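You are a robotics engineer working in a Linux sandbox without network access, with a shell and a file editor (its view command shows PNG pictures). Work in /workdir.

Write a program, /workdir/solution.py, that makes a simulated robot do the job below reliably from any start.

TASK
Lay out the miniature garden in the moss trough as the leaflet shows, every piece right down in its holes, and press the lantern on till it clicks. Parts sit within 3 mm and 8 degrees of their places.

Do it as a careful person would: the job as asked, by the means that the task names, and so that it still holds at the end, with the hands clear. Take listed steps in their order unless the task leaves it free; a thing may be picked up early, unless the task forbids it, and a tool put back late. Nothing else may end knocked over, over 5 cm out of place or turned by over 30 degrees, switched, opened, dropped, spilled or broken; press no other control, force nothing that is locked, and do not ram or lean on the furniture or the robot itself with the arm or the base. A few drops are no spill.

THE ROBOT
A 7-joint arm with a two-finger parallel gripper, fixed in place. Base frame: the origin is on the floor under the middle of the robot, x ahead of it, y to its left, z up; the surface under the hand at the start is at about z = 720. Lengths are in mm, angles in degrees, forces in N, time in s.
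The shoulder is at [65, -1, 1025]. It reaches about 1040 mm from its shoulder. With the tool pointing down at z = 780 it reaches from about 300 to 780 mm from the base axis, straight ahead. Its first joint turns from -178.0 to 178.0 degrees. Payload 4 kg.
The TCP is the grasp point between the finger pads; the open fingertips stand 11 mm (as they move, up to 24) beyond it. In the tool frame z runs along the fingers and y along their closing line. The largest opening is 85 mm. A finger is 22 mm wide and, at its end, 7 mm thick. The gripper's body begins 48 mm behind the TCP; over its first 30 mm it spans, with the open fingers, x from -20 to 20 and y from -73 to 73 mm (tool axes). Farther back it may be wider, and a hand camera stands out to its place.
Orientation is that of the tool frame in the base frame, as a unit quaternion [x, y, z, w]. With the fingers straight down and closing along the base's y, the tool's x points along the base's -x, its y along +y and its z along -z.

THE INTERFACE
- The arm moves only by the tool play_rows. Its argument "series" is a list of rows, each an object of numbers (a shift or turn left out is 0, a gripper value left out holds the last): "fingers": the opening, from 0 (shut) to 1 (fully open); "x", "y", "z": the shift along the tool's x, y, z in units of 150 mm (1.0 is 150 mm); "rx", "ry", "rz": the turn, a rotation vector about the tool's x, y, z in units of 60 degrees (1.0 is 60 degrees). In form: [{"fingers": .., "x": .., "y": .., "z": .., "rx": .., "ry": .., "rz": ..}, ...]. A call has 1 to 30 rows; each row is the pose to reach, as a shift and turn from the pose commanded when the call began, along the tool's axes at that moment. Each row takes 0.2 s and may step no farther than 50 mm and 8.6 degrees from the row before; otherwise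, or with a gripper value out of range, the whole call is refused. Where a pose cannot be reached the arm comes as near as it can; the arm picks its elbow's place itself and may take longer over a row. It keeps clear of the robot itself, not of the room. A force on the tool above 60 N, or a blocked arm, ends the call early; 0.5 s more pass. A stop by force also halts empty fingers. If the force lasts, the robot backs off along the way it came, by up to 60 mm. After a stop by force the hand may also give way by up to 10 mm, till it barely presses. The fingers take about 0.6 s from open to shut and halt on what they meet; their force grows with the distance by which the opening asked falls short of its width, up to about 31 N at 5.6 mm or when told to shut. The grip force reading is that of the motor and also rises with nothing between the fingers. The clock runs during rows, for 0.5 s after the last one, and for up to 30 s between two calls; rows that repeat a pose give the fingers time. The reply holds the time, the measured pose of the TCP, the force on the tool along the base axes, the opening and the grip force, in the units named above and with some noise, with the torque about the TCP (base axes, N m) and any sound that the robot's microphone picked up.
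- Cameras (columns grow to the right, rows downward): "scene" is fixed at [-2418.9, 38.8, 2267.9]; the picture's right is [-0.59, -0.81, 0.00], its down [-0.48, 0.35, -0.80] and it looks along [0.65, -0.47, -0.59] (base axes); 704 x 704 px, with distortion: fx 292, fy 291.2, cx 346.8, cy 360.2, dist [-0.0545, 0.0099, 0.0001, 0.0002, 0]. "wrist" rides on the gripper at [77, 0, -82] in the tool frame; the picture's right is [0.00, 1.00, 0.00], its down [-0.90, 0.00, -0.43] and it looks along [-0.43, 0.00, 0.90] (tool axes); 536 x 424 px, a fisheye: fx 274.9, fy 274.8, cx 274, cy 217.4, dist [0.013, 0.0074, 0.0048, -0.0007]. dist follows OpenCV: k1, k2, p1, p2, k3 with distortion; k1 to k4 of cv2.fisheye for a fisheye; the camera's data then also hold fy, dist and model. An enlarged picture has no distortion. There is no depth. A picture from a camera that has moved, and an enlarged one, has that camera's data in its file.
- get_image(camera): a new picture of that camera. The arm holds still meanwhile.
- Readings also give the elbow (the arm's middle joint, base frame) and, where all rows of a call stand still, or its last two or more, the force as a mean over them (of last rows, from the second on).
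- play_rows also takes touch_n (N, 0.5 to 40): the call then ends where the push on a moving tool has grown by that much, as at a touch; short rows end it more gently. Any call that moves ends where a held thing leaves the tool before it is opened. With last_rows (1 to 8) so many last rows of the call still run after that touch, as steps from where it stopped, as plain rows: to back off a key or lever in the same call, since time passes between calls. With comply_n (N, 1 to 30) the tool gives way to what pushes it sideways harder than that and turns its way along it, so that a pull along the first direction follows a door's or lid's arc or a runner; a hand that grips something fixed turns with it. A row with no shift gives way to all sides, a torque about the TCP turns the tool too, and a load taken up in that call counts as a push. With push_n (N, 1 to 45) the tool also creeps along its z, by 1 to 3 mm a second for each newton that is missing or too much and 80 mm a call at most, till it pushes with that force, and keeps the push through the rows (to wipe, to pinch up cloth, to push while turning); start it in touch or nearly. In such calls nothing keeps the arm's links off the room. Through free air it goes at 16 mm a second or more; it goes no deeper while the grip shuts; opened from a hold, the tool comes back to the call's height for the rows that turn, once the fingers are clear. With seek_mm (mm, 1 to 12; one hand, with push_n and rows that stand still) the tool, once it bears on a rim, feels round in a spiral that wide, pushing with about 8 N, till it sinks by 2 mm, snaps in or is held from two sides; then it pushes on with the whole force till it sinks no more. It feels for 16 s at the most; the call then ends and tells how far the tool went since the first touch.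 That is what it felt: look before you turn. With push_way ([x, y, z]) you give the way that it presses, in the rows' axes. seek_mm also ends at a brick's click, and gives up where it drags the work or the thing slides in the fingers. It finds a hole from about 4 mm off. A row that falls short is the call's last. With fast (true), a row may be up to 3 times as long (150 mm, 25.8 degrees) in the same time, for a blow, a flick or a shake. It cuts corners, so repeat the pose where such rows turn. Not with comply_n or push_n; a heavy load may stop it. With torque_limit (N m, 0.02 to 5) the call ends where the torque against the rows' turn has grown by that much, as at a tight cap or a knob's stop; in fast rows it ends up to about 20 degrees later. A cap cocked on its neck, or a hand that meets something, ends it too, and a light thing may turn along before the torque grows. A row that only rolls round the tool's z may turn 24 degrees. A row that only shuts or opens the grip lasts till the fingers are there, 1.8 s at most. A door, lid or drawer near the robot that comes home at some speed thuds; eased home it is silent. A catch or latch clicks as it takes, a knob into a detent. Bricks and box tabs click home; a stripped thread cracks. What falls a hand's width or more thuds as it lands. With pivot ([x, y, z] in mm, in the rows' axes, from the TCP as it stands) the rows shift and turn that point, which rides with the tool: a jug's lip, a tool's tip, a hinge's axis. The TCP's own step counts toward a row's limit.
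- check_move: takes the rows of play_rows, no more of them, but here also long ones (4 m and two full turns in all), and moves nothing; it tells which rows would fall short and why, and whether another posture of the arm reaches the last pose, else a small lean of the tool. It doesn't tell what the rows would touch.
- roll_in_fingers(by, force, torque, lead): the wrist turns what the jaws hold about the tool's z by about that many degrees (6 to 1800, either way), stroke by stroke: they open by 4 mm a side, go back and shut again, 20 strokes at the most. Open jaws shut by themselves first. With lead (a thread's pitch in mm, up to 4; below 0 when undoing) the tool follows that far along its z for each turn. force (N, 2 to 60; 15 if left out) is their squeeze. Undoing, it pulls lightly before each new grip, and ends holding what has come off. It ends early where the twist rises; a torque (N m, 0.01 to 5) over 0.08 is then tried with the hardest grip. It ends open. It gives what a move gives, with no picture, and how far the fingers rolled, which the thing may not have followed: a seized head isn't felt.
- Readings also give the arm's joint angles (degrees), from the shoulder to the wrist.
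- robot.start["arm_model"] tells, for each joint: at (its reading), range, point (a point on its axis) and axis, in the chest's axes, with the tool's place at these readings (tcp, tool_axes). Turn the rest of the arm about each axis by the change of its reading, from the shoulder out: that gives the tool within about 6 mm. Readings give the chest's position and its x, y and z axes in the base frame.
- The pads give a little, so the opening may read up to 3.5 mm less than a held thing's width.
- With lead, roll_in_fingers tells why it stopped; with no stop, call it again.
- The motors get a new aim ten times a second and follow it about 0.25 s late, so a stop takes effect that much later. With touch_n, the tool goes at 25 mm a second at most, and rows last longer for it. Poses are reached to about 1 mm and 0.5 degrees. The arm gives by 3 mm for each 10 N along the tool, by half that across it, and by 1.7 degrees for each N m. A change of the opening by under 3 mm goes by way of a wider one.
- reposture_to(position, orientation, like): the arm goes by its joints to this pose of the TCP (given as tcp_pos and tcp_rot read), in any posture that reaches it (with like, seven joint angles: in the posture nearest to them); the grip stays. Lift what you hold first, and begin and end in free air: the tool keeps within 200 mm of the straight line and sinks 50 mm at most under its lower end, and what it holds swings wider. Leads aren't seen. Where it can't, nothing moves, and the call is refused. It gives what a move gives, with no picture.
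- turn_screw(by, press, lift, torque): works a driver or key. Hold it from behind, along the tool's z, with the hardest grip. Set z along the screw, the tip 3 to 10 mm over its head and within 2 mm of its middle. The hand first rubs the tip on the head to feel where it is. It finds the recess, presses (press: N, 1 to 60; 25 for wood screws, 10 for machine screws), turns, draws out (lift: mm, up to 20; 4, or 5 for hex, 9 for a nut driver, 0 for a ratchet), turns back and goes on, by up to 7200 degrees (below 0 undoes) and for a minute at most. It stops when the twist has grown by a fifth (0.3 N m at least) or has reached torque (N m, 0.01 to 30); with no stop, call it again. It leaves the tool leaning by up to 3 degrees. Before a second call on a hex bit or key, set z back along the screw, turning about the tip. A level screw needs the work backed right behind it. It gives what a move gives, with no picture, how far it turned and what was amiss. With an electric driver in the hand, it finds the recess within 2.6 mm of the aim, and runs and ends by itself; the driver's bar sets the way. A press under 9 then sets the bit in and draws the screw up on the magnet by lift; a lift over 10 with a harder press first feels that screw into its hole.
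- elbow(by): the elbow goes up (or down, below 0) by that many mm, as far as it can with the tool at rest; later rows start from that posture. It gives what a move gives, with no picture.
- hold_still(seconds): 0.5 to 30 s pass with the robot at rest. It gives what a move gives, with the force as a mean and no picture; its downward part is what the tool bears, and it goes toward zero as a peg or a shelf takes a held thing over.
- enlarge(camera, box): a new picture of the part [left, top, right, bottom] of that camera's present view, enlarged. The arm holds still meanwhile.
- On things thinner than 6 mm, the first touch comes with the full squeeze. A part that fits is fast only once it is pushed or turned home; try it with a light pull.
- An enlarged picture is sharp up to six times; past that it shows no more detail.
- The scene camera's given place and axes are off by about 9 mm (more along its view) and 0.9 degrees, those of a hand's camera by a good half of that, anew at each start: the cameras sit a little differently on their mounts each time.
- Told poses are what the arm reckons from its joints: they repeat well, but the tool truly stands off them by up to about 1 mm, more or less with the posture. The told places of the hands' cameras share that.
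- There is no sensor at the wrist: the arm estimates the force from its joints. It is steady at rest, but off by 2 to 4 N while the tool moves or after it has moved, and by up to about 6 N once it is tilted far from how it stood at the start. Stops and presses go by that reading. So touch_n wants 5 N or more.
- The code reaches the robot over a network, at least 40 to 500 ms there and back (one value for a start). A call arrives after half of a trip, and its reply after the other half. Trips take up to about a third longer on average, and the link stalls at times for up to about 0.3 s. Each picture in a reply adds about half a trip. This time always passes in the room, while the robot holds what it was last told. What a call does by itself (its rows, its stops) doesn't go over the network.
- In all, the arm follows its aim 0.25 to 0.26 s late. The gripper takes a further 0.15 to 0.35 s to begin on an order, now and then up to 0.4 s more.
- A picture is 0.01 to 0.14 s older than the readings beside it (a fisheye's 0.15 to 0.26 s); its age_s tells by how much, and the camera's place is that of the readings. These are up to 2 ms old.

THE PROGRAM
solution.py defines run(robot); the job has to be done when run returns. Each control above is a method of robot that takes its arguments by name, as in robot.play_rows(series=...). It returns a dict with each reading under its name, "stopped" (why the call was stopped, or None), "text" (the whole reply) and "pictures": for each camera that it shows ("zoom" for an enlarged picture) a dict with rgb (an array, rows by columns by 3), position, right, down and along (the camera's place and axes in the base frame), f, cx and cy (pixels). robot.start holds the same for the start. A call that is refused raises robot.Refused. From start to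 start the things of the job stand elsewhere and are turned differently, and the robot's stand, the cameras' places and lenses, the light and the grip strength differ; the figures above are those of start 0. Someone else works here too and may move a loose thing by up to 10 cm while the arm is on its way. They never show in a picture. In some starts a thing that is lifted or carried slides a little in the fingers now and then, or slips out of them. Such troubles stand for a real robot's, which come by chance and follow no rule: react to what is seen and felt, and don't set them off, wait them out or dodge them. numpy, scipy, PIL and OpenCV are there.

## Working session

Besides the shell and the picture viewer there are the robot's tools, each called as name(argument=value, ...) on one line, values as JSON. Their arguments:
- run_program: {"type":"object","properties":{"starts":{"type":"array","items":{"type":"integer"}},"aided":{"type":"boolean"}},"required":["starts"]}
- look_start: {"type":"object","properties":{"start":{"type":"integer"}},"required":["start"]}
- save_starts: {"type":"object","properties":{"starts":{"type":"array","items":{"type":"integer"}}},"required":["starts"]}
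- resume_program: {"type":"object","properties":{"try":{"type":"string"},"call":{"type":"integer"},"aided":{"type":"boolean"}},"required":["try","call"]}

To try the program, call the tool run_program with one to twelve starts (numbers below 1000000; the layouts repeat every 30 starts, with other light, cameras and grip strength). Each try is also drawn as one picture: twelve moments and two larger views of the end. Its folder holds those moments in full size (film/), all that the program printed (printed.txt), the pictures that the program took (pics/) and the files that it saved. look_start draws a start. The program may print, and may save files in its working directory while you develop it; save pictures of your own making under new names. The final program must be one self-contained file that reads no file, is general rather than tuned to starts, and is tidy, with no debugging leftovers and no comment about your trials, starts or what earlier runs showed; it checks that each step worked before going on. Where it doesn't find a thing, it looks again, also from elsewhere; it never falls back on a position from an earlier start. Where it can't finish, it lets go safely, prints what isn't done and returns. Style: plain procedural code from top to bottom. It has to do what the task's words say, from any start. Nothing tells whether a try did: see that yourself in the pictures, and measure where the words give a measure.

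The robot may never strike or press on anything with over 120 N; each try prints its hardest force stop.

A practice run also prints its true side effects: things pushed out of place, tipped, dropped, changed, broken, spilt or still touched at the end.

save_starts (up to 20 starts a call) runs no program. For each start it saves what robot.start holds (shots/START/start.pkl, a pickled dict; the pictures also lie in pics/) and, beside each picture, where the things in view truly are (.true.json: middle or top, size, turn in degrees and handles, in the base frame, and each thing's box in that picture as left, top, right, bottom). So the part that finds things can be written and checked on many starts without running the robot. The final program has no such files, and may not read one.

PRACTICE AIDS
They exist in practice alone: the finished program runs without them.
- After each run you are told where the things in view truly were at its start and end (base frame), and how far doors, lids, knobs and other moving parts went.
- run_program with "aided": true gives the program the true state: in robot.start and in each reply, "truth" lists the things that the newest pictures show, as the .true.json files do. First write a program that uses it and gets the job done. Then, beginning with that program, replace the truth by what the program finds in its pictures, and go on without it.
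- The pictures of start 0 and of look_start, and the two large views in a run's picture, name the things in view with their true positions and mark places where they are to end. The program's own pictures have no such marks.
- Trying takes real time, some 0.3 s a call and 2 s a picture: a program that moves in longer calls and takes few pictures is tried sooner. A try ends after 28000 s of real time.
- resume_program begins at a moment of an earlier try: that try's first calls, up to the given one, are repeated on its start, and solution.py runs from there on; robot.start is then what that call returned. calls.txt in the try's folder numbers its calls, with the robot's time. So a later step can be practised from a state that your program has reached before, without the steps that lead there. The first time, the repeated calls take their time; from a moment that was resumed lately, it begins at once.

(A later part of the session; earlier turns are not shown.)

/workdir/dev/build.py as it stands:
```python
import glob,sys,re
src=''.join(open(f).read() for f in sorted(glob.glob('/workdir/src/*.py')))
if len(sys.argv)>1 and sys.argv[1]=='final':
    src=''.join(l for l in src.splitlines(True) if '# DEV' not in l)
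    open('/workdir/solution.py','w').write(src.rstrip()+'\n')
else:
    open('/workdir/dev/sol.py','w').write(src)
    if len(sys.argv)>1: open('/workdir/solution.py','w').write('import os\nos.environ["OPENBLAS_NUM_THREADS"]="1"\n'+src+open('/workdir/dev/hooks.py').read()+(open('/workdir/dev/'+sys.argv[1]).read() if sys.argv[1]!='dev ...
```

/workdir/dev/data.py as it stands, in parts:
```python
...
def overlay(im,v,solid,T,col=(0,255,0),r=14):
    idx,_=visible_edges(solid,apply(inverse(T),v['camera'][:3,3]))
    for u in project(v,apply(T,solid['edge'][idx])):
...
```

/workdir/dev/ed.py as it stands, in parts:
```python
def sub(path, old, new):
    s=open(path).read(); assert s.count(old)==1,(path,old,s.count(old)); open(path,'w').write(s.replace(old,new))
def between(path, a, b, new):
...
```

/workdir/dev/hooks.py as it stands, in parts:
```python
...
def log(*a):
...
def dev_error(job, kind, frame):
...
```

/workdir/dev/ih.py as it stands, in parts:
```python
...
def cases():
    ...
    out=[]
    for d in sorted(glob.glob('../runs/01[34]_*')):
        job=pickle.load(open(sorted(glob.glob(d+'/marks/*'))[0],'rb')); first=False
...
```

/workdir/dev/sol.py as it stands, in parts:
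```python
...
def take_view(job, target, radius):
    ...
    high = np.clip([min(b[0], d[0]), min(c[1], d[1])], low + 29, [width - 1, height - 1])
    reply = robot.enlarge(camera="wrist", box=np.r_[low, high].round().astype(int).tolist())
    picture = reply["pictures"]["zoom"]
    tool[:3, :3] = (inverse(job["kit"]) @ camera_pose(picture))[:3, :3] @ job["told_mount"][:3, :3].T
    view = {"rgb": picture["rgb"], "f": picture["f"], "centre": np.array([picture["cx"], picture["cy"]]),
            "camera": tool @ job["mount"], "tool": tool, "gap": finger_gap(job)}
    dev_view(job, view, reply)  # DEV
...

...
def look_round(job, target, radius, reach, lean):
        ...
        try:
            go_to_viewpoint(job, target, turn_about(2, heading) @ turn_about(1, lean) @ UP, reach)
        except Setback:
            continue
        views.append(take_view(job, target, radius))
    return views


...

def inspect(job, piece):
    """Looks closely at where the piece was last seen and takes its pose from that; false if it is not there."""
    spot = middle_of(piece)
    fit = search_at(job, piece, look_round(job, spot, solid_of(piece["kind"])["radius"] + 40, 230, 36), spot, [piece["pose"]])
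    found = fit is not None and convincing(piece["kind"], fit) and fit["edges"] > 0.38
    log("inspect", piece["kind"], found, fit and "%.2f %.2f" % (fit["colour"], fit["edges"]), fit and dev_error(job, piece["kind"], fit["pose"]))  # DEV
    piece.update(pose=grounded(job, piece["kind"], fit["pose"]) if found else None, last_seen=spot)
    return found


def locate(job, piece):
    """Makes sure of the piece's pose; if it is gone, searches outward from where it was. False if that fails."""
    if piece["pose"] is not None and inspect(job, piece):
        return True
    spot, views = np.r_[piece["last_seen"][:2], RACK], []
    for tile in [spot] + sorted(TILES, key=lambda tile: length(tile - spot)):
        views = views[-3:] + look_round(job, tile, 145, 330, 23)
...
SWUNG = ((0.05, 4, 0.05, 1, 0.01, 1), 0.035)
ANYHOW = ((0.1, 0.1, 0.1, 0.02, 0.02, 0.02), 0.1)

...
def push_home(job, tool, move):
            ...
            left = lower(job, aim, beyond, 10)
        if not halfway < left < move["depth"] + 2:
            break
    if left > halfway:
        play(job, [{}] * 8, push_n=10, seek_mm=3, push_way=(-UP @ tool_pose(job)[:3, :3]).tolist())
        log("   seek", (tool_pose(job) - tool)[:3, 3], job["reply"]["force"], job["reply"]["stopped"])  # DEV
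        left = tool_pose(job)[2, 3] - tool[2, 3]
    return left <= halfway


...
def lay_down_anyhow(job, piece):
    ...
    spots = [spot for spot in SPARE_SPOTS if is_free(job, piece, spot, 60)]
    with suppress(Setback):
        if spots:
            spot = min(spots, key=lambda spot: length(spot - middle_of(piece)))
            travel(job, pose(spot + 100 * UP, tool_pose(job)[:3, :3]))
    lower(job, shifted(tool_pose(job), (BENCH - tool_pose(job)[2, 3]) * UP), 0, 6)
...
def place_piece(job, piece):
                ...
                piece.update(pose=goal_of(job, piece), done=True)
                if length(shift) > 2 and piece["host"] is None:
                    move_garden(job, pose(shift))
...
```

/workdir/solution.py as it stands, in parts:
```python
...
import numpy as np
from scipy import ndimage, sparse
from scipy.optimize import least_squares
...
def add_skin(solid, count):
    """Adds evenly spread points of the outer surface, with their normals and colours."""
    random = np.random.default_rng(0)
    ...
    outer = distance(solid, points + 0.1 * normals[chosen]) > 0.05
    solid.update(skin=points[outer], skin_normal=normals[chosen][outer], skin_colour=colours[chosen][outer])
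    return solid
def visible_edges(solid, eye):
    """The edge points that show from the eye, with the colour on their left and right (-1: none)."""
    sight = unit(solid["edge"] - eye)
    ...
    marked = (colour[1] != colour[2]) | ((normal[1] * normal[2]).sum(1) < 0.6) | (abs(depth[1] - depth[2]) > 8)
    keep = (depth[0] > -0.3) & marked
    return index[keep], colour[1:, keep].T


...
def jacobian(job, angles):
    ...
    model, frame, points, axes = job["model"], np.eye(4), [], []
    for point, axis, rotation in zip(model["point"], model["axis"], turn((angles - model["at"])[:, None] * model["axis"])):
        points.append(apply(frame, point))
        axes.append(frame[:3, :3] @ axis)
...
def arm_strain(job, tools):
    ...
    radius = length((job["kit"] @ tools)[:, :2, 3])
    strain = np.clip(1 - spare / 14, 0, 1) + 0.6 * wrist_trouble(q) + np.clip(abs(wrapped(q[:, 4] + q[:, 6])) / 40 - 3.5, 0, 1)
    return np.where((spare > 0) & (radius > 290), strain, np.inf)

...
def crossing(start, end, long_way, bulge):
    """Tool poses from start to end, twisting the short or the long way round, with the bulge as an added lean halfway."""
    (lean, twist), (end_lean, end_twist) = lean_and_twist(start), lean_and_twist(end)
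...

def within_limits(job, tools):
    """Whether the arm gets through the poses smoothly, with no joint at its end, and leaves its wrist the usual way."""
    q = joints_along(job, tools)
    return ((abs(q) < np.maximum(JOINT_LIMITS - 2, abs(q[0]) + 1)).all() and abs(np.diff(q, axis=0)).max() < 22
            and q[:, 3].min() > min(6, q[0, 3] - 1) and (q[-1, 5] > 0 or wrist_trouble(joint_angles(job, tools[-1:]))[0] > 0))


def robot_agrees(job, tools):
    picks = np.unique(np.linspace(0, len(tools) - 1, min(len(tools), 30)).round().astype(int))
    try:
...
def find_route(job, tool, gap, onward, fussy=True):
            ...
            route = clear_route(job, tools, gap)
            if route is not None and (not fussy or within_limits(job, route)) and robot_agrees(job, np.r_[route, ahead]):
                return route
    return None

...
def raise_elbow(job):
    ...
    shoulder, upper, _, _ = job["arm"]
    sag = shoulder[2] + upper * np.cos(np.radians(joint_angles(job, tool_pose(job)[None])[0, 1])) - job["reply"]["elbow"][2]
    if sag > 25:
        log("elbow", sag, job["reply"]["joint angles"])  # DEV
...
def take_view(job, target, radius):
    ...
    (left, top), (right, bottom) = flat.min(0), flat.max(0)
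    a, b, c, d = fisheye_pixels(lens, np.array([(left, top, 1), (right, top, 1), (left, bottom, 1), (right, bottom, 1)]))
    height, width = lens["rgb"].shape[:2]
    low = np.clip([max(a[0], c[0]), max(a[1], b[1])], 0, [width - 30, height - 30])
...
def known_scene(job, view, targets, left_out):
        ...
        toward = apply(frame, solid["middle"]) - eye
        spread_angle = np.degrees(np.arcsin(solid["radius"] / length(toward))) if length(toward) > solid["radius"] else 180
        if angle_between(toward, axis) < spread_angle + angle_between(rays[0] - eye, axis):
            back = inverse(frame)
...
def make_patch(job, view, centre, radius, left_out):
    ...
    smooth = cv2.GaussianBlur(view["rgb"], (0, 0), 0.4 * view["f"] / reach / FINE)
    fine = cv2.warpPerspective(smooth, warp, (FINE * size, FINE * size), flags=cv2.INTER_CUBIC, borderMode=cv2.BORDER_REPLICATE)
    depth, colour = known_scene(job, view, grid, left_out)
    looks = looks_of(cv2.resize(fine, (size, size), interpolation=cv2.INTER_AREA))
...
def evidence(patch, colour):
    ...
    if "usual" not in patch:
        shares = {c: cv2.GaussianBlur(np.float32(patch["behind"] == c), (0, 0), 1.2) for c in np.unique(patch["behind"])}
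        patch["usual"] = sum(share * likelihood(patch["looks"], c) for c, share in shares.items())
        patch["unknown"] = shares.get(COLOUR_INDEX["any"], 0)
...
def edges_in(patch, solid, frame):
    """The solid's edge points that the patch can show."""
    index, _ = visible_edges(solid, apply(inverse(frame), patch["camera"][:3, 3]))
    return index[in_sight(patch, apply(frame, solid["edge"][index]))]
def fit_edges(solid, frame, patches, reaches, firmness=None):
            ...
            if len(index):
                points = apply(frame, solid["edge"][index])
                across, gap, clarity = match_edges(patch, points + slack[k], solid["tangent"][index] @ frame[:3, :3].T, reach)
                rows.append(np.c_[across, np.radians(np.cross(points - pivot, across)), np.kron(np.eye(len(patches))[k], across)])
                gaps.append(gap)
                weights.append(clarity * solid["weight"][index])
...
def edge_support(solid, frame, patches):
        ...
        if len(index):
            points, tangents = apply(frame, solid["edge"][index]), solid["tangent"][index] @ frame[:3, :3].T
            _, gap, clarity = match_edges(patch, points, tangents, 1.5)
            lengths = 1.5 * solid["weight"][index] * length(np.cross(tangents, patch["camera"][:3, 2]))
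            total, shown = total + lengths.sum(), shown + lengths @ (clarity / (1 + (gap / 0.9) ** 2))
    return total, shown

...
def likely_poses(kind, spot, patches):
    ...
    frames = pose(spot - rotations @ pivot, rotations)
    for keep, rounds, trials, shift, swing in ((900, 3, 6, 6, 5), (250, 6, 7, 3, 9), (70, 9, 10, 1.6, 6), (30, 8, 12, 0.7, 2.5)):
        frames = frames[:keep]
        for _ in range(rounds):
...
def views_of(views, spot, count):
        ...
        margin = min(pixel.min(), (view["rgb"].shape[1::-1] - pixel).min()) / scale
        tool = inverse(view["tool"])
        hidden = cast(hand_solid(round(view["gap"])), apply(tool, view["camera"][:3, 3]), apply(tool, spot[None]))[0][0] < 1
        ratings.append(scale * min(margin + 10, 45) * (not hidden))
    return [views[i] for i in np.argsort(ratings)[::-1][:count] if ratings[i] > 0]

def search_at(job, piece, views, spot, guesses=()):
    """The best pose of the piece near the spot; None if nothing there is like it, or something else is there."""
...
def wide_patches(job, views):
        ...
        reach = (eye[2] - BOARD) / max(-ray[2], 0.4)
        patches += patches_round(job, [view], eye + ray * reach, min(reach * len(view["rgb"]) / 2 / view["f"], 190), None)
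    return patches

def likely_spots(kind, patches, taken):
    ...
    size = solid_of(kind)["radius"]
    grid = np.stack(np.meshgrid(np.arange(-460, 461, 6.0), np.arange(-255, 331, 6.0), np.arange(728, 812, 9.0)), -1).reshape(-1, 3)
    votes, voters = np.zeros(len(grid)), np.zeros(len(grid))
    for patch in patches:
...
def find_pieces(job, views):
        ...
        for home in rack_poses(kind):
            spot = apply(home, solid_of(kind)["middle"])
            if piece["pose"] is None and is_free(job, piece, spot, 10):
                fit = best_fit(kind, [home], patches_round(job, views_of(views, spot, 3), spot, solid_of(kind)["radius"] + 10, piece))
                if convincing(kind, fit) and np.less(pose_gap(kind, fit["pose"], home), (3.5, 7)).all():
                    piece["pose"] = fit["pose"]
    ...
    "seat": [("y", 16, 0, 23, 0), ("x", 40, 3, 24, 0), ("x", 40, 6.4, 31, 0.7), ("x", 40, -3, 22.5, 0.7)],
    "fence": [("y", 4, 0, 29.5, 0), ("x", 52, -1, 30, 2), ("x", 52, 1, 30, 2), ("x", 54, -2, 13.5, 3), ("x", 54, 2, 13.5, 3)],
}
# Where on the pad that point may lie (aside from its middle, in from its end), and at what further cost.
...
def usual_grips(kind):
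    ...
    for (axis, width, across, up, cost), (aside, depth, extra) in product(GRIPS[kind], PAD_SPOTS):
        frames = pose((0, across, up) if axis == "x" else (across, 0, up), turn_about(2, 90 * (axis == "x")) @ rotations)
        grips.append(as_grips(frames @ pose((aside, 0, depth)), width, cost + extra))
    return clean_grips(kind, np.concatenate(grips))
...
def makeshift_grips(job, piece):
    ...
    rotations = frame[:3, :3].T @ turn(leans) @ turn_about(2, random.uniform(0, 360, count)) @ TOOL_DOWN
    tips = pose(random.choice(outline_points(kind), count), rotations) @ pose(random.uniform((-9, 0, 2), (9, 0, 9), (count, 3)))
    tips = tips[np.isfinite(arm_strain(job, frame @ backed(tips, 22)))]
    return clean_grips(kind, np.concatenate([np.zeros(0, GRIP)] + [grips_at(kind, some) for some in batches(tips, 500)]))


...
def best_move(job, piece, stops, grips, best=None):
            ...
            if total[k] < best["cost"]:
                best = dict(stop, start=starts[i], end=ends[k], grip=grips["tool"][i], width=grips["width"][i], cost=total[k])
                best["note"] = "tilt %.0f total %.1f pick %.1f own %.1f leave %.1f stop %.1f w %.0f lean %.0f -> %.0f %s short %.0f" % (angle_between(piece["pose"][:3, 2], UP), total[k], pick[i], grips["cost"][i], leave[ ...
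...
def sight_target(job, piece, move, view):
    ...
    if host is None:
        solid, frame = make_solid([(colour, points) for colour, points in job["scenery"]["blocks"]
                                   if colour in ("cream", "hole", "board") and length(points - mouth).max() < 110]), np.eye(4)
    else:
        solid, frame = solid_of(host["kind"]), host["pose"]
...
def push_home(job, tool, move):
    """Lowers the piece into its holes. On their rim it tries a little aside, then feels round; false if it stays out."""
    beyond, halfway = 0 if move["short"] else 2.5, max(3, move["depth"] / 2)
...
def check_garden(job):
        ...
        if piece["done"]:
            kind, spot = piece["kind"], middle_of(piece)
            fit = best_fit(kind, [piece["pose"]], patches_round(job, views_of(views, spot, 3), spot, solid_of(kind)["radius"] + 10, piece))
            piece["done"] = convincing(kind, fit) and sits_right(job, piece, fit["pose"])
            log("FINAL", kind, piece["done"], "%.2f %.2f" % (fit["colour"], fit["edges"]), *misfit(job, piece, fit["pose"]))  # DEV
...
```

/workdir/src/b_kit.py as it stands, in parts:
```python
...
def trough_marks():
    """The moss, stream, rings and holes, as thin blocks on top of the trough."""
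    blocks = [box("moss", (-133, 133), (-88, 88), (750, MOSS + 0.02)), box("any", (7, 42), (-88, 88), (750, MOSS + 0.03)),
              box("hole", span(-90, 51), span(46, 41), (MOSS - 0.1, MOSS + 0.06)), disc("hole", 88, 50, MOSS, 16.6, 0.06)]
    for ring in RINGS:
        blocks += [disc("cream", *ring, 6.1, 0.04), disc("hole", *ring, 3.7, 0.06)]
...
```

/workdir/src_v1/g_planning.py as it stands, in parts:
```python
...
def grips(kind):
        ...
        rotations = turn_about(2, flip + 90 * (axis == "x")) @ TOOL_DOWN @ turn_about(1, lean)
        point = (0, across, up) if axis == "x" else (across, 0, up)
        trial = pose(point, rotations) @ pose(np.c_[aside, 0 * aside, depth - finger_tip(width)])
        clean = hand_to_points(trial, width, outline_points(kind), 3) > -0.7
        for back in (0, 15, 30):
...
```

```bash
cd /workdir; W=130 dev/R 017_start50 565 592; echo; W=130 dev/R 017_start53 262 295; echo; W=130 dev/R 017_start55 208 240
```

```text
[ 962 c572 v147] inspect fence True 0.77 0.48 at [320. -87. 752.] tilt 0 err [ 0.5 -0.4 -0.5] true tilt 0
[ 962 c572 v147] plan fence tilt 0 total 0.4 pick 0.2 own 0.0 leave 0.2 stop 0.0 w 4 lean 0 -> 0 final short 0
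[ 967 c575 v148] close 0.62 0.63 -> 0.91 0.62 [ 0. 0. -0.] [0. 0.1 0. ]
[ 973 c578 v148] grip 4.1 4.0 38.1 [-0.4 0.6 1.7]
[ 979 c582 v149] close 0.66 0.71 0.70 0.68 -> 0.56 0.71 [ 2.8 -0.2 -3. ] [-0.1 0.1 -0.3]
[ 979 c582 v149] in hand at [-93. -65. 806.] tilt 0 err [3.3 0.7 1.8] true tilt 0
[ 979 c582 v149] SLID [4.1 0.3] [ 2.8 -0.2 -3. ] 0.56 0.71
[ 979 c582 v149] target [ 1. 0.2 -0.1] 0.03 0.81 176
[ 981 c584 v150] close 0.70 0.71 0.71 0.72 -> 0.63 0.70 [-0.1 -0. -0.1] [-0.1 0.1 -0.1]
[ 981 c584 v150] in hand at [-95. -66. 786.] tilt 0 err [3.6 0. 1.7] true tilt 0
[ 981 c584 v150] target [ 1.3 0. -0.2] 0.12 0.77 148
[ 985 c586 v150] lower [ 0.8 0.2 12.4] [-1.1 -1.6 1.5] True True
[ 986 c587 v150] lower [ 0.6 0.2 12.6] [-1.0 -1.1 1.5] True True
[ 989 c589 v150] lower [-0.7 -0.2 14.4] [-0.7 -0.9 0.4] True True
[ 991 c590 v150] lower [-0.8 -0.1 14.4] [-0.8 -1.3 0.3] True True
[ 997 c591 v150] seek [ 1.7 -0.8 2.3] [0.2 -0.1 2.0] it sank and bears again or is held from two sides

[ 395 c267 v76] inspect well True 0.80 0.66 at [272. 5. 760.] tilt 89 err [-0.7 -0.5 0.4] true tilt 90
[ 395 c267 v76] plan well tilt 89 total 6.4 pick 2.6 own 2.0 leave 1.8 stop 0.0 w 32 lean 52 -> 37 final short 0
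[ 403 c271 v77] close 0.66 0.66 -> 0.77 0.66 [-0.4 -0.8 -0.1] [-0.2 0.1 0.2]
[ 409 c274 v77] grip 31.7 32.0 21.0 [-1.4 0.1 0.1]
[ 417 c279 v78] close 0.70 0.76 0.76 0.76 -> 0.31 0.76 [-1. -0.7 1.9] [-0.1 0.1 0.1]
[ 417 c279 v78] in hand at [ 86. 50. 799.] tilt 0 err [-1.9 1.5 0.6] true tilt 1
[ 417 c279 v78] target [-0.5 0.9 0.1] 0.44 0.71 138
[ 419 c281 v79] close 0.79 0.78 0.79 0.79 -> 0.34 0.79 [-0. -0.1 -0. ] [-0.1 0.1 0.1]
[ 419 c281 v79] in hand at [ 86. 51. 782.] tilt 0 err [-2.1 1.2 0.2] true tilt 1
[ 419 c281 v79] target [-0.2 0.4 0. ] 0.17 0.63 50
[ 423 c283 v79] lower [ 0.4 0.2 13.5] [-2.6 0.8 -0.6] True False
[ 425 c284 v79] lower [-0.9 1. 11.8] [-1.6 -0.1 2.7] True False
[ 429 c286 v79] lower [-0.1 0.5 11.7] [-1.3 -0.5 0.5] True False
[ 431 c287 v79] lower [ 0.4 0.7 11.8] [-0.6 2.4 2.2] True False
[ 435 c289 v79] lower [-0.1 -0.4 13.5] [-1.3 1.1 -0.3] True False
[ 437 c290 v79] lower [-0.2 -0.8 13.5] [-1.5 -0.3 1.6] True False
[ 440 c292 v79] lower [-0.1 1.3 12.3] [-2.1 -1.2 1.8] True False
[ 442 c293 v79] lower [-0.4 0.9 12.1] [-1.1 0.8 0.8] True False
[ 449 c294 v79] seek [-3. 0.8 0.2] [-1.2 0.8 1.2] it sank and bears again or is held from two sides

[ 374 c213 v61] inspect well True 0.76 0.55 at [ 205. -180. 736.] tilt 89 err [ 0.3 0.2 -0.7] true tilt 90
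[ 374 c213 v61] plan well tilt 89 total 7.8 pick 3.0 own 2.0 leave 2.8 stop 0.0 w 32 lean 44 -> 45 final short 0
[ 383 c216 v62] close 0.65 0.71 -> 0.81 0.65 [ 0.2 -0.3 0.2] [ 0. 0.1 -0. ]
[ 390 c219 v62] grip 31.7 32.0 42.9 [-4.8 -0.5 -3.7]
[ 405 c224 v63] close 0.74 0.78 0.78 0.78 -> 0.27 0.78 [-1. 0.1 1.8] [ 0. 0.2 -0. ]
[ 405 c224 v63] in hand at [ 88. 51. 799.] tilt 0 err [-1.7 0.8 -1.2] true tilt 1
[ 405 c224 v63] target [ 0.2 -0.6 -0. ] -0.36 0.68 46
[ 408 c226 v64] close 0.78 0.79 0.76 0.77 -> 0.37 0.78 [ 0.1 0. -0. ] [ 0. 0. -0.]
[ 408 c226 v64] in hand at [ 87. 49. 782.] tilt 0 err [-1.9 0.9 -0.7] true tilt 0
[ 408 c226 v64] target [ 1.2 -2.3 0.2] 0.14 0.63 78
[ 412 c228 v64] lower [ 0.4 0.5 13.5] [-3.4 1.8 0.6] True False
[ 414 c229 v64] lower [-0. 0.8 13.2] [-3.5 -2.7 -2.2] True False
[ 418 c231 v64] lower [-0.4 -0.5 13.2] [-3.7 -0.5 -1.3] True False
[ 421 c232 v64] lower [-0.5 -0.4 12.7] [-1.7 0.6 -0.4] True False
[ 425 c234 v64] lower [ 0.4 0.1 13.2] [-2.9 -0.3 -2.5] True False
[ 428 c235 v64] lower [ 0.7 -0.2 13.1] [-3.1 -0.2 -0.1] True False
[ 432 c237 v64] lower [ 0.6 0.4 13.2] [-2.2 -0.4 -1.8] True False
[ 434 c238 v64] lower [-0.3 0.4 13. ] [-3.0 -1.7 -1.2] True False
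[ 441 c239 v64] seek [-4.4 2.1 -0.8] [-1.0 1.3 -0.1] it sank and bears again or is held from two sides
```

```bash
cd /workdir/dev; rm -f ih.pkl; sed -i "s#01\[34\]_\*#01[3-7]_*#" ih.py; cat > ih3.py <<'E'
from ih import *
C=[c for c in cases() if not c['mk']]; print(len(C))
for c in C:
    s=solid_of(c['kind']); R=c['tool'][:3,:3]; e=(c['t']['c']-apply(c['pose'],s['middle']))@R; dt=c['t']['tilt']-angle_between(c['pose'][:3,2],UP)
    if length(e)>2.2 or abs(dt)>2.6: print(c['n'],c['kind'],e.round(1),'tilt %.0f'%dt,'down',(-UP@R).round(1))
E
timeout 550 python3 ih3.py; ls -la ih.pkl
```

```text
523
013_start14 45 roof [ 1.4 -0.3  3.5] tilt 7 down [0.3 0.  1. ]
013_start14 88 canopy [ 2.4 -0.5  2.1] tilt 1 down [-0.6 -0.   0.8]
013_start15 92 bridge [ 0.4 -0.   0.5] tilt 3 down [ 0. -0.  1.]
013_start16 36 cottage [-0.5 -0.3  4. ] tilt 1 down [-0.3  0.   1. ]
013_start16 153 seat [-0.7  0.1  2.9] tilt 4 down [-0.3  0.   1. ]
014_start10 72 canopy [ 0.7 -0.5  5.5] tilt -1 down [-0.9  0.   0.5]
014_start18 45 roof [-0.6  0.1  0.7] tilt 3 down [-0.5  0.   0.9]
014_start18 88 bridge [-1.  -0.2  0. ] tilt 4 down [-0.7  0.   0.7]
014_start18 165 fence [ 0.7 -0.1  5.1] tilt 1 down [0.3 0.  1. ]
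014_start21 63 well [-1.5  1.  -1.5] tilt 1 down [-0.6  0.   0.8]
014_start21 72 canopy [-1.8 -0.9 -1.3] tilt -0 down [-0.8 -0.   0.6]
014_start21 118 fir [-0.1  1.1 -2.1] tilt 2 down [ 0. -0.  1.]
014_start21 127 post [ 0.9 -0.8 -1.9] tilt -0 down [-0.5 -0.   0.9]
015_start10 104 post [-1.  -0.2  2.1] tilt -0 down [-0.  0.  1.]
015_start28 113 lantern [-0.9  0.2 -2.1] tilt 1 down [0. 0. 1.]
015_start5 36 cottage [-0.3  0.5  2.2] tilt -0 down [-0.3 -0.   1. ]
015_start5 117 toadstool [-0.  -0.6  2.2] tilt 2 down [-0. -0.  1.]
016_start30 159 seat [-0.2 -0.2 -1. ] tilt 3 down [-0. -0.  1.]
016_start30 168 fence [-1.  -0.1  6.1] tilt 1 down [-0. -0.  1.]
016_start49 36 cottage [-1.4 -0.   2.4] tilt 2 down [-0.4  0.   0.9]
016_start49 42 cottage [-0.2 -0.5  5.5] tilt -0 down [-0.  0.  1.]
017_start50 131 toadstool [-2.2  0.4 -0.5] tilt 1 down [0.1 0.  1. ]
017_start50 140 seat [-1.1 -2.   0.3] tilt 1 down [-0.5 -0.   0.9]
017_start50 158 fence [-2.4  0.6  0.7] tilt -0 down [0.3 0.  1. ]
017_start52 63 well [0.4 0.1 2.5] tilt -0 down [ 0.1 -0.   1. ]
017_start52 77 canopy [1.2 1.  1.7] tilt -0 down [0.5 0.  0.9]
017_start52 86 bridge [ 0.5 -0.1  2.9] tilt -1 down [0.7 0.  0.7]
017_start52 100 fir [2.1 0.2 2.6] tilt -0 down [ 0.1 -0.   1. ]
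017_start52 109 post [2.1 0.  0.9] tilt 1 down [0.4 0.  0.9]
017_start52 118 lantern [ 0.6 -0.   2.6] tilt 1 down [-0. -0.  1.]
017_start52 136 toadstool [ 2.3 -0.8  1.4] tilt 1 down [ 0. -0.  1.]
017_start52 154 seat [0.8 0.7 2.3] tilt 1 down [ 0.4 -0.   0.9]
017_start52 181 fence [ 1.7 -0.3  1.6] tilt -0 down [-0.  0.  1.]
017_start56 106 bridge [-1.1  0.6 -2. ] tilt 1 down [0. 0. 1.]
017_start56 142 toadstool [-1.6 -1.1 -1. ] tilt 1 down [ 0. -0.  1.]
-rw-r--r-- 1 agent agent 273787007 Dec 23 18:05 ih.pkl
```

```bash
cd /workdir/dev; cat > ih4.py <<'E'
from ih import *
AS=((4,4,4,1.2,1.2,1.2),0); ANY=((.1,.1,.1,.02,.02,.02),.1)
V={'A':[AS,((.03,2,.03,2,2,2),.022),((.05,4,.05,1,.01,1),.035),ANY],
   'B':[AS,((4,4,.05,2,2,2),.015),((1,4,.05,1,.02,1),.04),ANY],
   'C':[AS,((12,4,.05,2,2,2),.015),((2,4,.05,1,.03,1),.05),ANY],
   'D':[((12,6,8,2,2,2),0),((20,6,.05,2,2,2),.02),((2,4,.05,1,.03,1),.06),(ANY[0],.12)],
}
def fit(c,f,ways):
    best=None
    for k,(w,m) in enumerate(ways):
        x=J(c,f,((2.5,1.5,1,.7) if k==0 else (6,4,2.5,1.5,1,.7,.7),F(c,*w)))
        if best is None or x['edges']-m>best[0]: best=(x['edges']-m,x['pose'],k)
        if k==1: f=x['pose']
    return best[1:]
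C=[c for c in cases() if not c['mk']]
for name in sys.argv[1:]:
    for pert in (0,1):
        E=[]; r=np.random.default_rng(1); K=[]
        for c in C[::1+pert]:
            s=solid_of(c['kind']); R=c['tool'][:3,:3]; f=nudged(c['pose'],pert*np.r_[R@[0,0,r.uniform(-6,-2)],R[:,1]*r.uniform(-7,7)*(r.random()<.5)],c['tool'][:3,3]+15*R[:,2])
            g,k=fit(c,f,V[name]); e=apply(g,s['middle'])-c['t']['c']; E.append((length(e[:2]),abs(e[2]),abs(angle_between(g[:3,2],UP)-c['t']['tilt']))); K.append(k)
        E=np.array(E); print(name,pert,len(E),E.mean(0),(E>[2,2.5,2.5]).sum(0),(E>[3,4,4]).sum(0),np.bincount(K),flush=True)
E
timeout 570 python3 ih4.py A B & timeout 570 python3 ih4.py C D; wait
```

```text
A 0 523 [0.86 0.81 0.54] [23 17  7] [4 1 1] [366 101  55   1]
C 0 523 [0.75 0.73 0.53] [12 14  3] [1 1 0] [424  62  30   7]
A 1 262 [1.16 1.78 1.48] [33 63 43] [10 32 21] [ 17 129 116]
C 1 262 [0.87 1.2  1.29] [12 25 35] [ 3 10 20] [ 14 156  85   7]
B 0 523 [0.76 0.73 0.54] [12 14  7] [1 1 0] [399  60  60   4]
D 0 523 [0.75 0.75 0.54] [10 13  6] [0 1 0] [374 102  42   5]
D 1 262 [0.87 1.18 1.3 ] [12 24 35] [ 3 11 21] [ 11 165  78   8]
B 1 262 [0.88 1.18 1.38] [12 26 39] [ 3 11 23] [ 14 140 102   6]
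```

```bash
cd /workdir/dev; rm ih.pkl; python3 - <<'E'
from ed import *
between(H,'SLID = ','ANYHOW = ','''SLID = ((12, 4, 0.05, 2, 2, 2), 0.015)
SWUNG = ((2, 4, 0.05, 1, 0.03, 1), 0.05)
''')
sub(H,'''        if not halfway < left < move["depth"] + 2:
            break
    if left > halfway:
        play(job, [{}] * 8, push_n=10, seek_mm=3, push_way=(-UP @ tool_pose(job)[:3, :3]).tolist())
        log("   seek", (tool_pose(job) - tool)[:3, 3], job["reply"]["force"], job["reply"]["stopped"])  # DEV
        left = tool_pose(job)[2, 3] - tool[2, 3]
    return left <= halfway
''','''        if left <= halfway:
            return True
    play(job, [{}] * 8, push_n=10, seek_mm=3, push_way=(-UP @ tool_pose(job)[:3, :3]).tolist())
    log("   seek", (tool_pose(job) - tool)[:3, 3], job["reply"]["force"], job["reply"]["stopped"])  # DEV
    return tool_pose(job)[2, 3] - tool[2, 3] <= halfway
''')
sub(H,'if length(shift) > 2 and','if length(shift) > 2.7 and')
between(F,'def inspect(','def locate','''def inspect(job, piece):
    """Looks closely at where the piece was last seen and takes its pose from that; false if it is not there."""
    kind = piece["kind"]
    for _ in range(2):
        spot = middle_of(piece)
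        views = look_round(job, spot, solid_of(kind)["radius"] + 40, 230, 36)
        fit = search_at(job, piece, views, spot, [piece["pose"]])
        found = fit is not None and convincing(kind, fit) and fit["edges"] > 0.38
        log("inspect", kind, found, fit and "%.2f %.2f" % (fit["colour"], fit["edges"]), fit and dev_error(job, kind, fit["pose"]))  # DEV
        piece.update(pose=grounded(job, kind, fit["pose"]) if found else None, last_seen=spot)
        if not found or length(middle_of(piece) - spot) < 25:
            break
    return found


''')
sub(D,'''    reply = robot.enlarge(camera="wrist", box=np.r_[low, high].round().astype(int).tolist())
''','''    try:
        reply = robot.enlarge(camera="wrist", box=np.r_[low, high].round().astype(int).tolist())
    except robot.Refused as reason:
        raise Setback(f"the picture was refused ({reason})")
''')
sub(D,'''        try:
            go_to_viewpoint(job, target, turn_about(2, heading) @ turn_about(1, lean) @ UP, reach)
        except Setback:
            continue
        views.append(take_view(job, target, radius))
''','''        with suppress(Setback):
            go_to_viewpoint(job, target, turn_about(2, heading) @ turn_about(1, lean) @ UP, reach)
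            views.append(take_view(job, target, radius))
''')
E
python3 build.py; cd ../runs; for f in 01[3-7]*/log.txt; do awk '/plan lantern/{on=1} /PLACED lantern/{on=0; s=$0; sub(/.*lantern/,"",s); print o, s; o=""} on&&/ lower /{s=$0; sub(/.*lower/,"",s); gsub(/[\[\],]/," ",s); split(s,a," "); o=o" L"a[3]} on&&/HEARD/{o=o" CLICK"} on&&/ press /{o=o" P"$(NF-1)}' $f; done | sed 's/  */ /g' | column -c 200; grep -h HEARD 01[3-7]*/log.txt | sed 's/.*HEARD//' | sed 's/[0-9.]*//g' | sort | uniq -c
```

```text
     31   snap
      1   thudbash: column: command not found
```

```bash
cd /workdir/runs; for f in 01[3-7]*/log.txt; do awk '/plan lantern/{on=1} /PLACED lantern/{on=0; s=$0; sub(/.*lantern/,"",s); gsub(/[\[\],]/," ",s); split(s,a," "); printf "%s z%s |", o, a[3]; o=""} on&&/ lower /{s=$0; sub(/.*lower/,"",s); gsub(/[\[\],]/," ",s); split(s,a," "); o=o" L"a[3]} on&&/HEARD/{o=o" C"} on&&/ press /{o=o" P"$(NF-1)}' $f; done | sed 's/  */ /g'; echo; cd ../dev; python3 build.py final; cd ..; python3 - <<'E'
import ast,re
s=open('solution.py').read(); t=ast.parse(s)
names=[n.name for n in t.body if isinstance(n,(ast.FunctionDef,ast.ClassDef))]+[x.id for n in t.body if isinstance(n,ast.Assign) for tt in n.targets for x in ast.walk(tt) if isinstance(x,ast.Name)]+[a.asname or a.name for n in t.body if isinstance(n,(ast.Import,ast.ImportFrom)) for a in n.names]
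loads=[n.id for n in ast.walk(t) if isinstance(n,ast.Name) and isinstance(n.ctx,ast.Load)]
print('unused',[n for n in names if n not in loads])
import builtins
for f in t.body:
    if isinstance(f,ast.FunctionDef):
        st={n.id for n in ast.walk(f) if isinstance(n,ast.Name) and isinstance(n.ctx,ast.Store)}|{a.arg for n in ast.walk(f) if isinstance(n,ast.arguments) for a in n.args+[x for x in (n.vararg,n.kwarg) if x]}|{n.name for n in ast.walk(f) if isinstance(n,(ast.FunctionDef,ast.ExceptHandler)) and n is not f and n.name}
        ld={n.id for n in ast.walk(f) if isinstance(n,ast.Name) and isinstance(n.ctx,ast.Load)}
        if st-ld-{'_'}: print(f.name,'unused local',st-ld-{'_'})
        if ld-st-set(names)-set(dir(builtins)): print(f.name,'undefined',ld-st-set(names)-set(dir(builtins)))
keys=set(re.findall(r'"([a-z_]+)":',s))|set(re.findall(r'[(, ]([a-z_]+)=',s))
print('keys never read',[k for k in keys if '["%s"]'%k not in s and len(re.findall(r'\b%s\b'%k,s))<3])
print(len(s.splitlines()),[(i+1,len(l)) for i,l in enumerate(s.splitlines()) if len(l)>120])
E
```

```text
 C L-0.4 P2 z1. | C L0.3 P2 z-0.1 | C L-0.3 P2 z0.1 | C L0. P2 z0.3 | C L0.5 P2 z-0.1 | C L0.8 P2 z0.3 | C L0.8 P2 z-0.1 | C L-0.5 P2 z0.4 | C L0.2 P2 z0.2 | C L-0.7 P2 z0.2 | C L0.1 P2 z0.2 | C L0.7 P2 z0.3 | C L0.6 P2 z0.4 | C L0. P2 z0.1 | C L-0.8 P2 z0.3 | C L0. P2 z0. | C L0.1 P2 z0.3 | C L-0.1 P2 z-0.1 | C L-0.3 P2 z0.2 | C L0.5 P2 z0.4 | C L0.2 P2 z0.1 | C L0.7 P2 z0.5 | C L-0.7 P2 z-0. | C L0.5 P2 z0.2 | C L0.3 P2 z0.2 | C L-0.8 P2 z0.1 | C L0.4 P2 z-0.8 | C L-0.4 P2 z0.2 | C L-0.1 P2 z0.6 | C L0. P2 z0.4 | C L0. P2 z0.4 |
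unused ['run', 'sparse']
keys never read ['f_scale', 'push_way', 'guesses', 'push_n', 'loss', 'orientation', 'series', 'return_index', 'skin_normal', 'seek_mm', 'interpolation', 'tan', 'touch_n', 'method', 'flags']
1966 [(366, 122), (367, 122), (560, 123), (592, 127), (669, 122), (710, 126), (730, 121), (758, 124), (822, 121), (991, 123), (1011, 128), (1042, 121), (1088, 126), (1089, 130), (1221, 129), (1265, 124), (1290, 122), (1297, 131), (1337, 134), (1435, 126), (1486, 121), (1517, 128), (1519, 121), (1587, 128), (1628, 126), (1741, 126), (1777, 121), (1797, 121), (1920, 139)]
```

```bash
cd /workdir/dev; cat > e3.py <<'E'
from ed import *
sub(A,'from scipy import ndimage, sparse','from scipy import ndimage')
sub(A,'with their normals and colours','with their colours')
sub(A,'skin_normal=normals[chosen][outer], ','')
sub(A,'''"""The edge points that show from the eye, with the colour on their left and right (-1: none)."""''','''"""Which of the edge points show from the eye."""''')
sub(A,'''    keep = (depth[0] > -0.3) & marked
    return index[keep], colour[1:, keep].T
''','''    return index[(depth[0] > -0.3) & marked]
''')
sub(E,'index, _ = visible_edges','index = visible_edges'); sub(F,'index, _ = visible_edges','index = visible_edges')
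sub('/workdir/dev/data.py','idx,_=visible','idx=visible')
sub(B,'(750, MOSS + 0.02)), box("any"','(750, MOSS + 0.02)),\n              box("any"')
sub(B,'(MOSS - 0.1, MOSS + 0.06)), disc(','(MOSS - 0.1, MOSS + 0.06)),\n              disc(')
sub(C,'''    for point, axis, rotation in zip(model["point"], model["axis"], turn((angles - model["at"])[:, None] * model["axis"])):
''','''    rotations = turn((angles - model["at"])[:, None] * model["axis"])
    for point, axis, rotation in zip(model["point"], model["axis"], rotations):
''')
sub(C,'''    strain = np.clip(1 - spare / 14, 0, 1) + 0.6 * wrist_trouble(q) + np.clip(abs(wrapped(q[:, 4] + q[:, 6])) / 40 - 3.5, 0, 1)
''','''    twist = abs(wrapped(q[:, 4] + q[:, 6]))
    strain = np.clip(1 - spare / 14, 0, 1) + 0.6 * wrist_trouble(q) + np.clip(twist / 40 - 3.5, 0, 1)
''')
sub(C,'''    """Tool poses from start to end, twisting the short or the long way round, with the bulge as an added lean halfway."""''','''    """Tool poses from start to end, twisting the short or long way round, with the bulge as an added lean halfway."""''')
between(C,'def within_limits','def robot_agrees','''def within_limits(job, tools):
    """Whether the arm gets through the poses smoothly, no joint at its end, and leaves its wrist the usual way."""
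    q = joints_along(job, tools)
    smooth = abs(np.diff(q, axis=0)).max() < 22
    inside = (abs(q) < np.maximum(JOINT_LIMITS - 2, abs(q[0]) + 1)).all() and q[:, 3].min() > min(6, q[0, 3] - 1)
    return smooth and inside and (q[-1, 5] > 0 or wrist_trouble(joint_angles(job, tools[-1:]))[0] > 0)


''')
sub(C,'''            if route is not None and (not fussy or within_limits(job, route)) and robot_agrees(job, np.r_[route, ahead]):
                return route
''','''            if route is None or fussy and not within_limits(job, route):
                continue
            if robot_agrees(job, np.r_[route, ahead]):
                return route
''')
sub(C,'''    sag = shoulder[2] + upper * np.cos(np.radians(joint_angles(job, tool_pose(job)[None])[0, 1])) - job["reply"]["elbow"][2]
''','''    pitch = joint_angles(job, tool_pose(job)[None])[0, 1]
    sag = shoulder[2] + upper * np.cos(np.radians(pitch)) - job["reply"]["elbow"][2]
''')
sub(D,'''    a, b, c, d = fisheye_pixels(lens, np.array([(left, top, 1), (right, top, 1), (left, bottom, 1), (right, bottom, 1)]))
''','''    a, b, c, d = fisheye_pixels(lens, np.array([(x, y, 1) for y in (top, bottom) for x in (left, right)]))
''')
sub(E,'''        spread_angle = np.degrees(np.arcsin(solid["radius"] / length(toward))) if length(toward) > solid["radius"] else 180
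''','''        size = solid["radius"] / length(toward)
        spread_angle = np.degrees(np.arcsin(size)) if size < 1 else 180
''')
sub(E,'(FINE * size, FINE * size), flags=cv2.INTER_CUBIC, borderMode','(FINE * size, FINE * size),\n                               flags=cv2.INTER_CUBIC, borderMode')
sub(E,'''        shares = {c: cv2.GaussianBlur(np.float32(patch["behind"] == c), (0, 0), 1.2) for c in np.unique(patch["behind"])}
''','''        behind = patch["behind"]
        shares = {c: cv2.GaussianBlur(np.float32(behind == c), (0, 0), 1.2) for c in np.unique(behind)}
''')
sub(E,'''                points = apply(frame, solid["edge"][index])
                across, gap, clarity = match_edges(patch, points + slack[k], solid["tangent"][index] @ frame[:3, :3].T, reach)
                rows.append(np.c_[across, np.radians(np.cross(points - pivot, across)), np.kron(np.eye(len(patches))[k], across)])
''','''                points, tangents = apply(frame, solid["edge"][index]), solid["tangent"][index] @ frame[:3, :3].T
                across, gap, clarity = match_edges(patch, points + slack[k], tangents, reach)
                levers = np.radians(np.cross(points - pivot, across))
                rows.append(np.c_[across, levers, np.kron(np.eye(len(patches))[k], across)])
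''')
sub(F,'''    for keep, rounds, trials, shift, swing in ((900, 3, 6, 6, 5), (250, 6, 7, 3, 9), (70, 9, 10, 1.6, 6), (30, 8, 12, 0.7, 2.5)):
''','''    stages = (900, 3, 6, 6, 5), (250, 6, 7, 3, 9), (70, 9, 10, 1.6, 6), (30, 8, 12, 0.7, 2.5)
    for keep, rounds, trials, shift, swing in stages:
''')
sub(F,'''        tool = inverse(view["tool"])
        hidden = cast(hand_solid(round(view["gap"])), apply(tool, view["camera"][:3, 3]), apply(tool, spot[None]))[0][0] < 1
''','''        eye, target = apply(inverse(view["tool"]), [view["camera"][:3, 3], spot])
        hidden = cast(hand_solid(round(view["gap"])), eye, target[None])[0][0] < 1
''')
sub(F,'''        patches += patches_round(job, [view], eye + ray * reach, min(reach * len(view["rgb"]) / 2 / view["f"], 190), None)
''','''        radius = min(reach * len(view["rgb"]) / 2 / view["f"], 190)
        patches += patches_round(job, [view], eye + ray * reach, radius, None)
''')
sub(F,'''    grid = np.stack(np.meshgrid(np.arange(-460, 461, 6.0), np.arange(-255, 331, 6.0), np.arange(728, 812, 9.0)), -1).reshape(-1, 3)
''','''    ranges = np.arange(-460, 461, 6.0), np.arange(-255, 331, 6.0), np.arange(728, 812, 9.0)
    grid = np.stack(np.meshgrid(*ranges), -1).reshape(-1, 3)
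''')
sub(F,'''def search_at(''','''def fit_from(job, piece, views, frame):
    """The piece's pose in the best three of the views, starting from the given one."""
    solid = solid_of(piece["kind"])
    spot = apply(frame, solid["middle"])
    patches = patches_round(job, views_of(views, spot, 3), spot, solid["radius"] + 10, piece)
    return best_fit(piece["kind"], [frame], patches)


def search_at(''')
sub(F,'''            spot = apply(home, solid_of(kind)["middle"])
            if piece["pose"] is None and is_free(job, piece, spot, 10):
                fit = best_fit(kind, [home], patches_round(job, views_of(views, spot, 3), spot, solid_of(kind)["radius"] + 10, piece))
''','''            if piece["pose"] is None and is_free(job, piece, apply(home, solid_of(kind)["middle"]), 10):
                fit = fit_from(job, piece, views, home)
''')
sub(H,'''            kind, spot = piece["kind"], middle_of(piece)
            fit = best_fit(kind, [piece["pose"]], patches_round(job, views_of(views, spot, 3), spot, solid_of(kind)["radius"] + 10, piece))
''','''            kind, fit = piece["kind"], fit_from(job, piece, views, piece["pose"])
''')
sub(G,'''("x", 52, 1, 30, 2), ("x", 54, -2''','''("x", 52, 1, 30, 2),\n              ("x", 54, -2''')
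sub(G,'''        frames = pose((0, across, up) if axis == "x" else (across, 0, up), turn_about(2, 90 * (axis == "x")) @ rotations)
''','''        point = (0, across, up) if axis == "x" else (across, 0, up)
        frames = pose(point, turn_about(2, 90 * (axis == "x")) @ rotations)
''')
sub(G,'''    tips = pose(random.choice(outline_points(kind), count), rotations) @ pose(random.uniform((-9, 0, 2), (9, 0, 9), (count, 3)))
''','''    pad_spots = random.uniform((-9, 0, 2), (9, 0, 9), (count, 3))
    tips = pose(random.choice(outline_points(kind), count), rotations) @ pose(pad_spots)
''')
sub(G,'''    return clean_grips(kind, np.concatenate([np.zeros(0, GRIP)] + [grips_at(kind, some) for some in batches(tips, 500)]))
''','''    grips = [grips_at(kind, some) for some in batches(tips, 500)]
    return clean_grips(kind, np.concatenate([np.zeros(0, GRIP)] + grips))
''')
sub(G,'''grip=grips["tool"][i], width=grips["width"][i], cost=total[k])''','''cost=total[k],\n                            grip=grips["tool"][i], width=grips["width"][i])''')
sub(H,'''        solid, frame = make_solid([(colour, points) for colour, points in job["scenery"]["blocks"]
                                   if colour in ("cream", "hole", "board") and length(points - mouth).max() < 110]), np.eye(4)
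''','''        marks = [(colour, points) for colour, points in job["scenery"]["blocks"]
                 if colour in ("cream", "hole", "board") and length(points - mouth).max() < 110]
        solid, frame = make_solid(marks), np.eye(4)
''')
sub(H,'''"""Lowers the piece into its holes. On their rim it tries a little aside, then feels round; false if it stays out."""''','''"""Lowers the piece into its holes. On their rim it tries a bit aside, then feels round; false if it stays out."""''')
E
python3 e3.py && python3 build.py && python3 build.py final; cd ..; awk 'length>120 {print FILENAME": "$0}' solution.py; grep -n "DEV\|log(\|dev_" solution.py | grep -v np.log; tail -c 300 src/b_kit.py | cat -A | tail -3
```

```text
solution.py:             if piece_clearance(job, piece, np.array([shifted(frame, lift * UP) for lift in (0, 15, 30)]), room=False).min() > 4:
solution.py:         play(job, [dict(zip("xyz", (share * depth * down).tolist())) for share in (0.25, 0.5, 0.75, 1, 1, 1, 0.5, 0, 0)])
    return make_solid(finger + [(colour, points * [1, -1, 1]) for colour, points in finger] + palm_blocks(), 8)$
$
$
```

```bash
cd /workdir/dev; python3 - <<'E'
from ed import *
sub(G,'''            if piece_clearance(job, piece, np.array([shifted(frame, lift * UP) for lift in (0, 15, 30)]), room=False).min() > 4:
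''','''            way_down = np.array([shifted(frame, lift * UP) for lift in (30, 15, 0)])
            if piece_clearance(job, piece, way_down, room=False).min() > 4:
''')
sub(H,'''        play(job, [dict(zip("xyz", (share * depth * down).tolist())) for share in (0.25, 0.5, 0.75, 1, 1, 1, 0.5, 0, 0)])
''','''        shifts = np.outer((0.25, 0.5, 0.75, 1, 1, 1, 0.5, 0, 0), depth * down)
        play(job, [dict(zip("xyz", shift)) for shift in shifts.tolist()])
''')
E
python3 build.py && python3 build.py final; python3 rs.py 017_start53 && python3 mc.py 0 6 | cut -c1-120; cd ..; python3 -c "import solution"; rm -rf __pycache__; cp solution.py dev/final_v1.py; cp -r src src_v4; md5sum solution.py
```

```text
../runs/017_start53 [] 11
0 11 5.1s toadstool tilt 73 total 17.0 pick 1.8 own 4.9 leave 0.1 stop 10.2 w 33 lean 6 -> 6 [291.   5. 747.] tilt 73 sh
1 6 5.7s post tilt 93 total 27.0 pick 2.3 own 8.2 leave 1.0 stop 15.4 w 59 lean 5 -> 5 [-315.  -80.  753.] tilt 93 short
2 10 3.0s well tilt 90 total 10.3 pick 3.5 own 3.1 leave 1.7 stop 2.0 w 32 lean 54 -> 37 final short 4 [166. 166. 736.] 
3 10 0.3s roof tilt 0 total 0.8 pick 0.0 own 0.5 leave 0.3 stop 0.0 w 56 lean 0 -> 0 final short 0 [-192.   56.  763.] r
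4 9 0.1s fence tilt 0 total 0.2 pick 0.0 own 0.0 leave 0.2 stop 0.0 w 4 lean 0 -> 0 final short 0 [ 337. -191.  740.] r 
5 8 2.1s fence tilt 97 total 27.9 pick 12.5 own 11.0 leave 4.4 stop 0.0 w 52 lean 52 -> 45 final short 0 [257. -49. 748.
5f20e8daaf4520d01b412c59883cb655  solution.py
```

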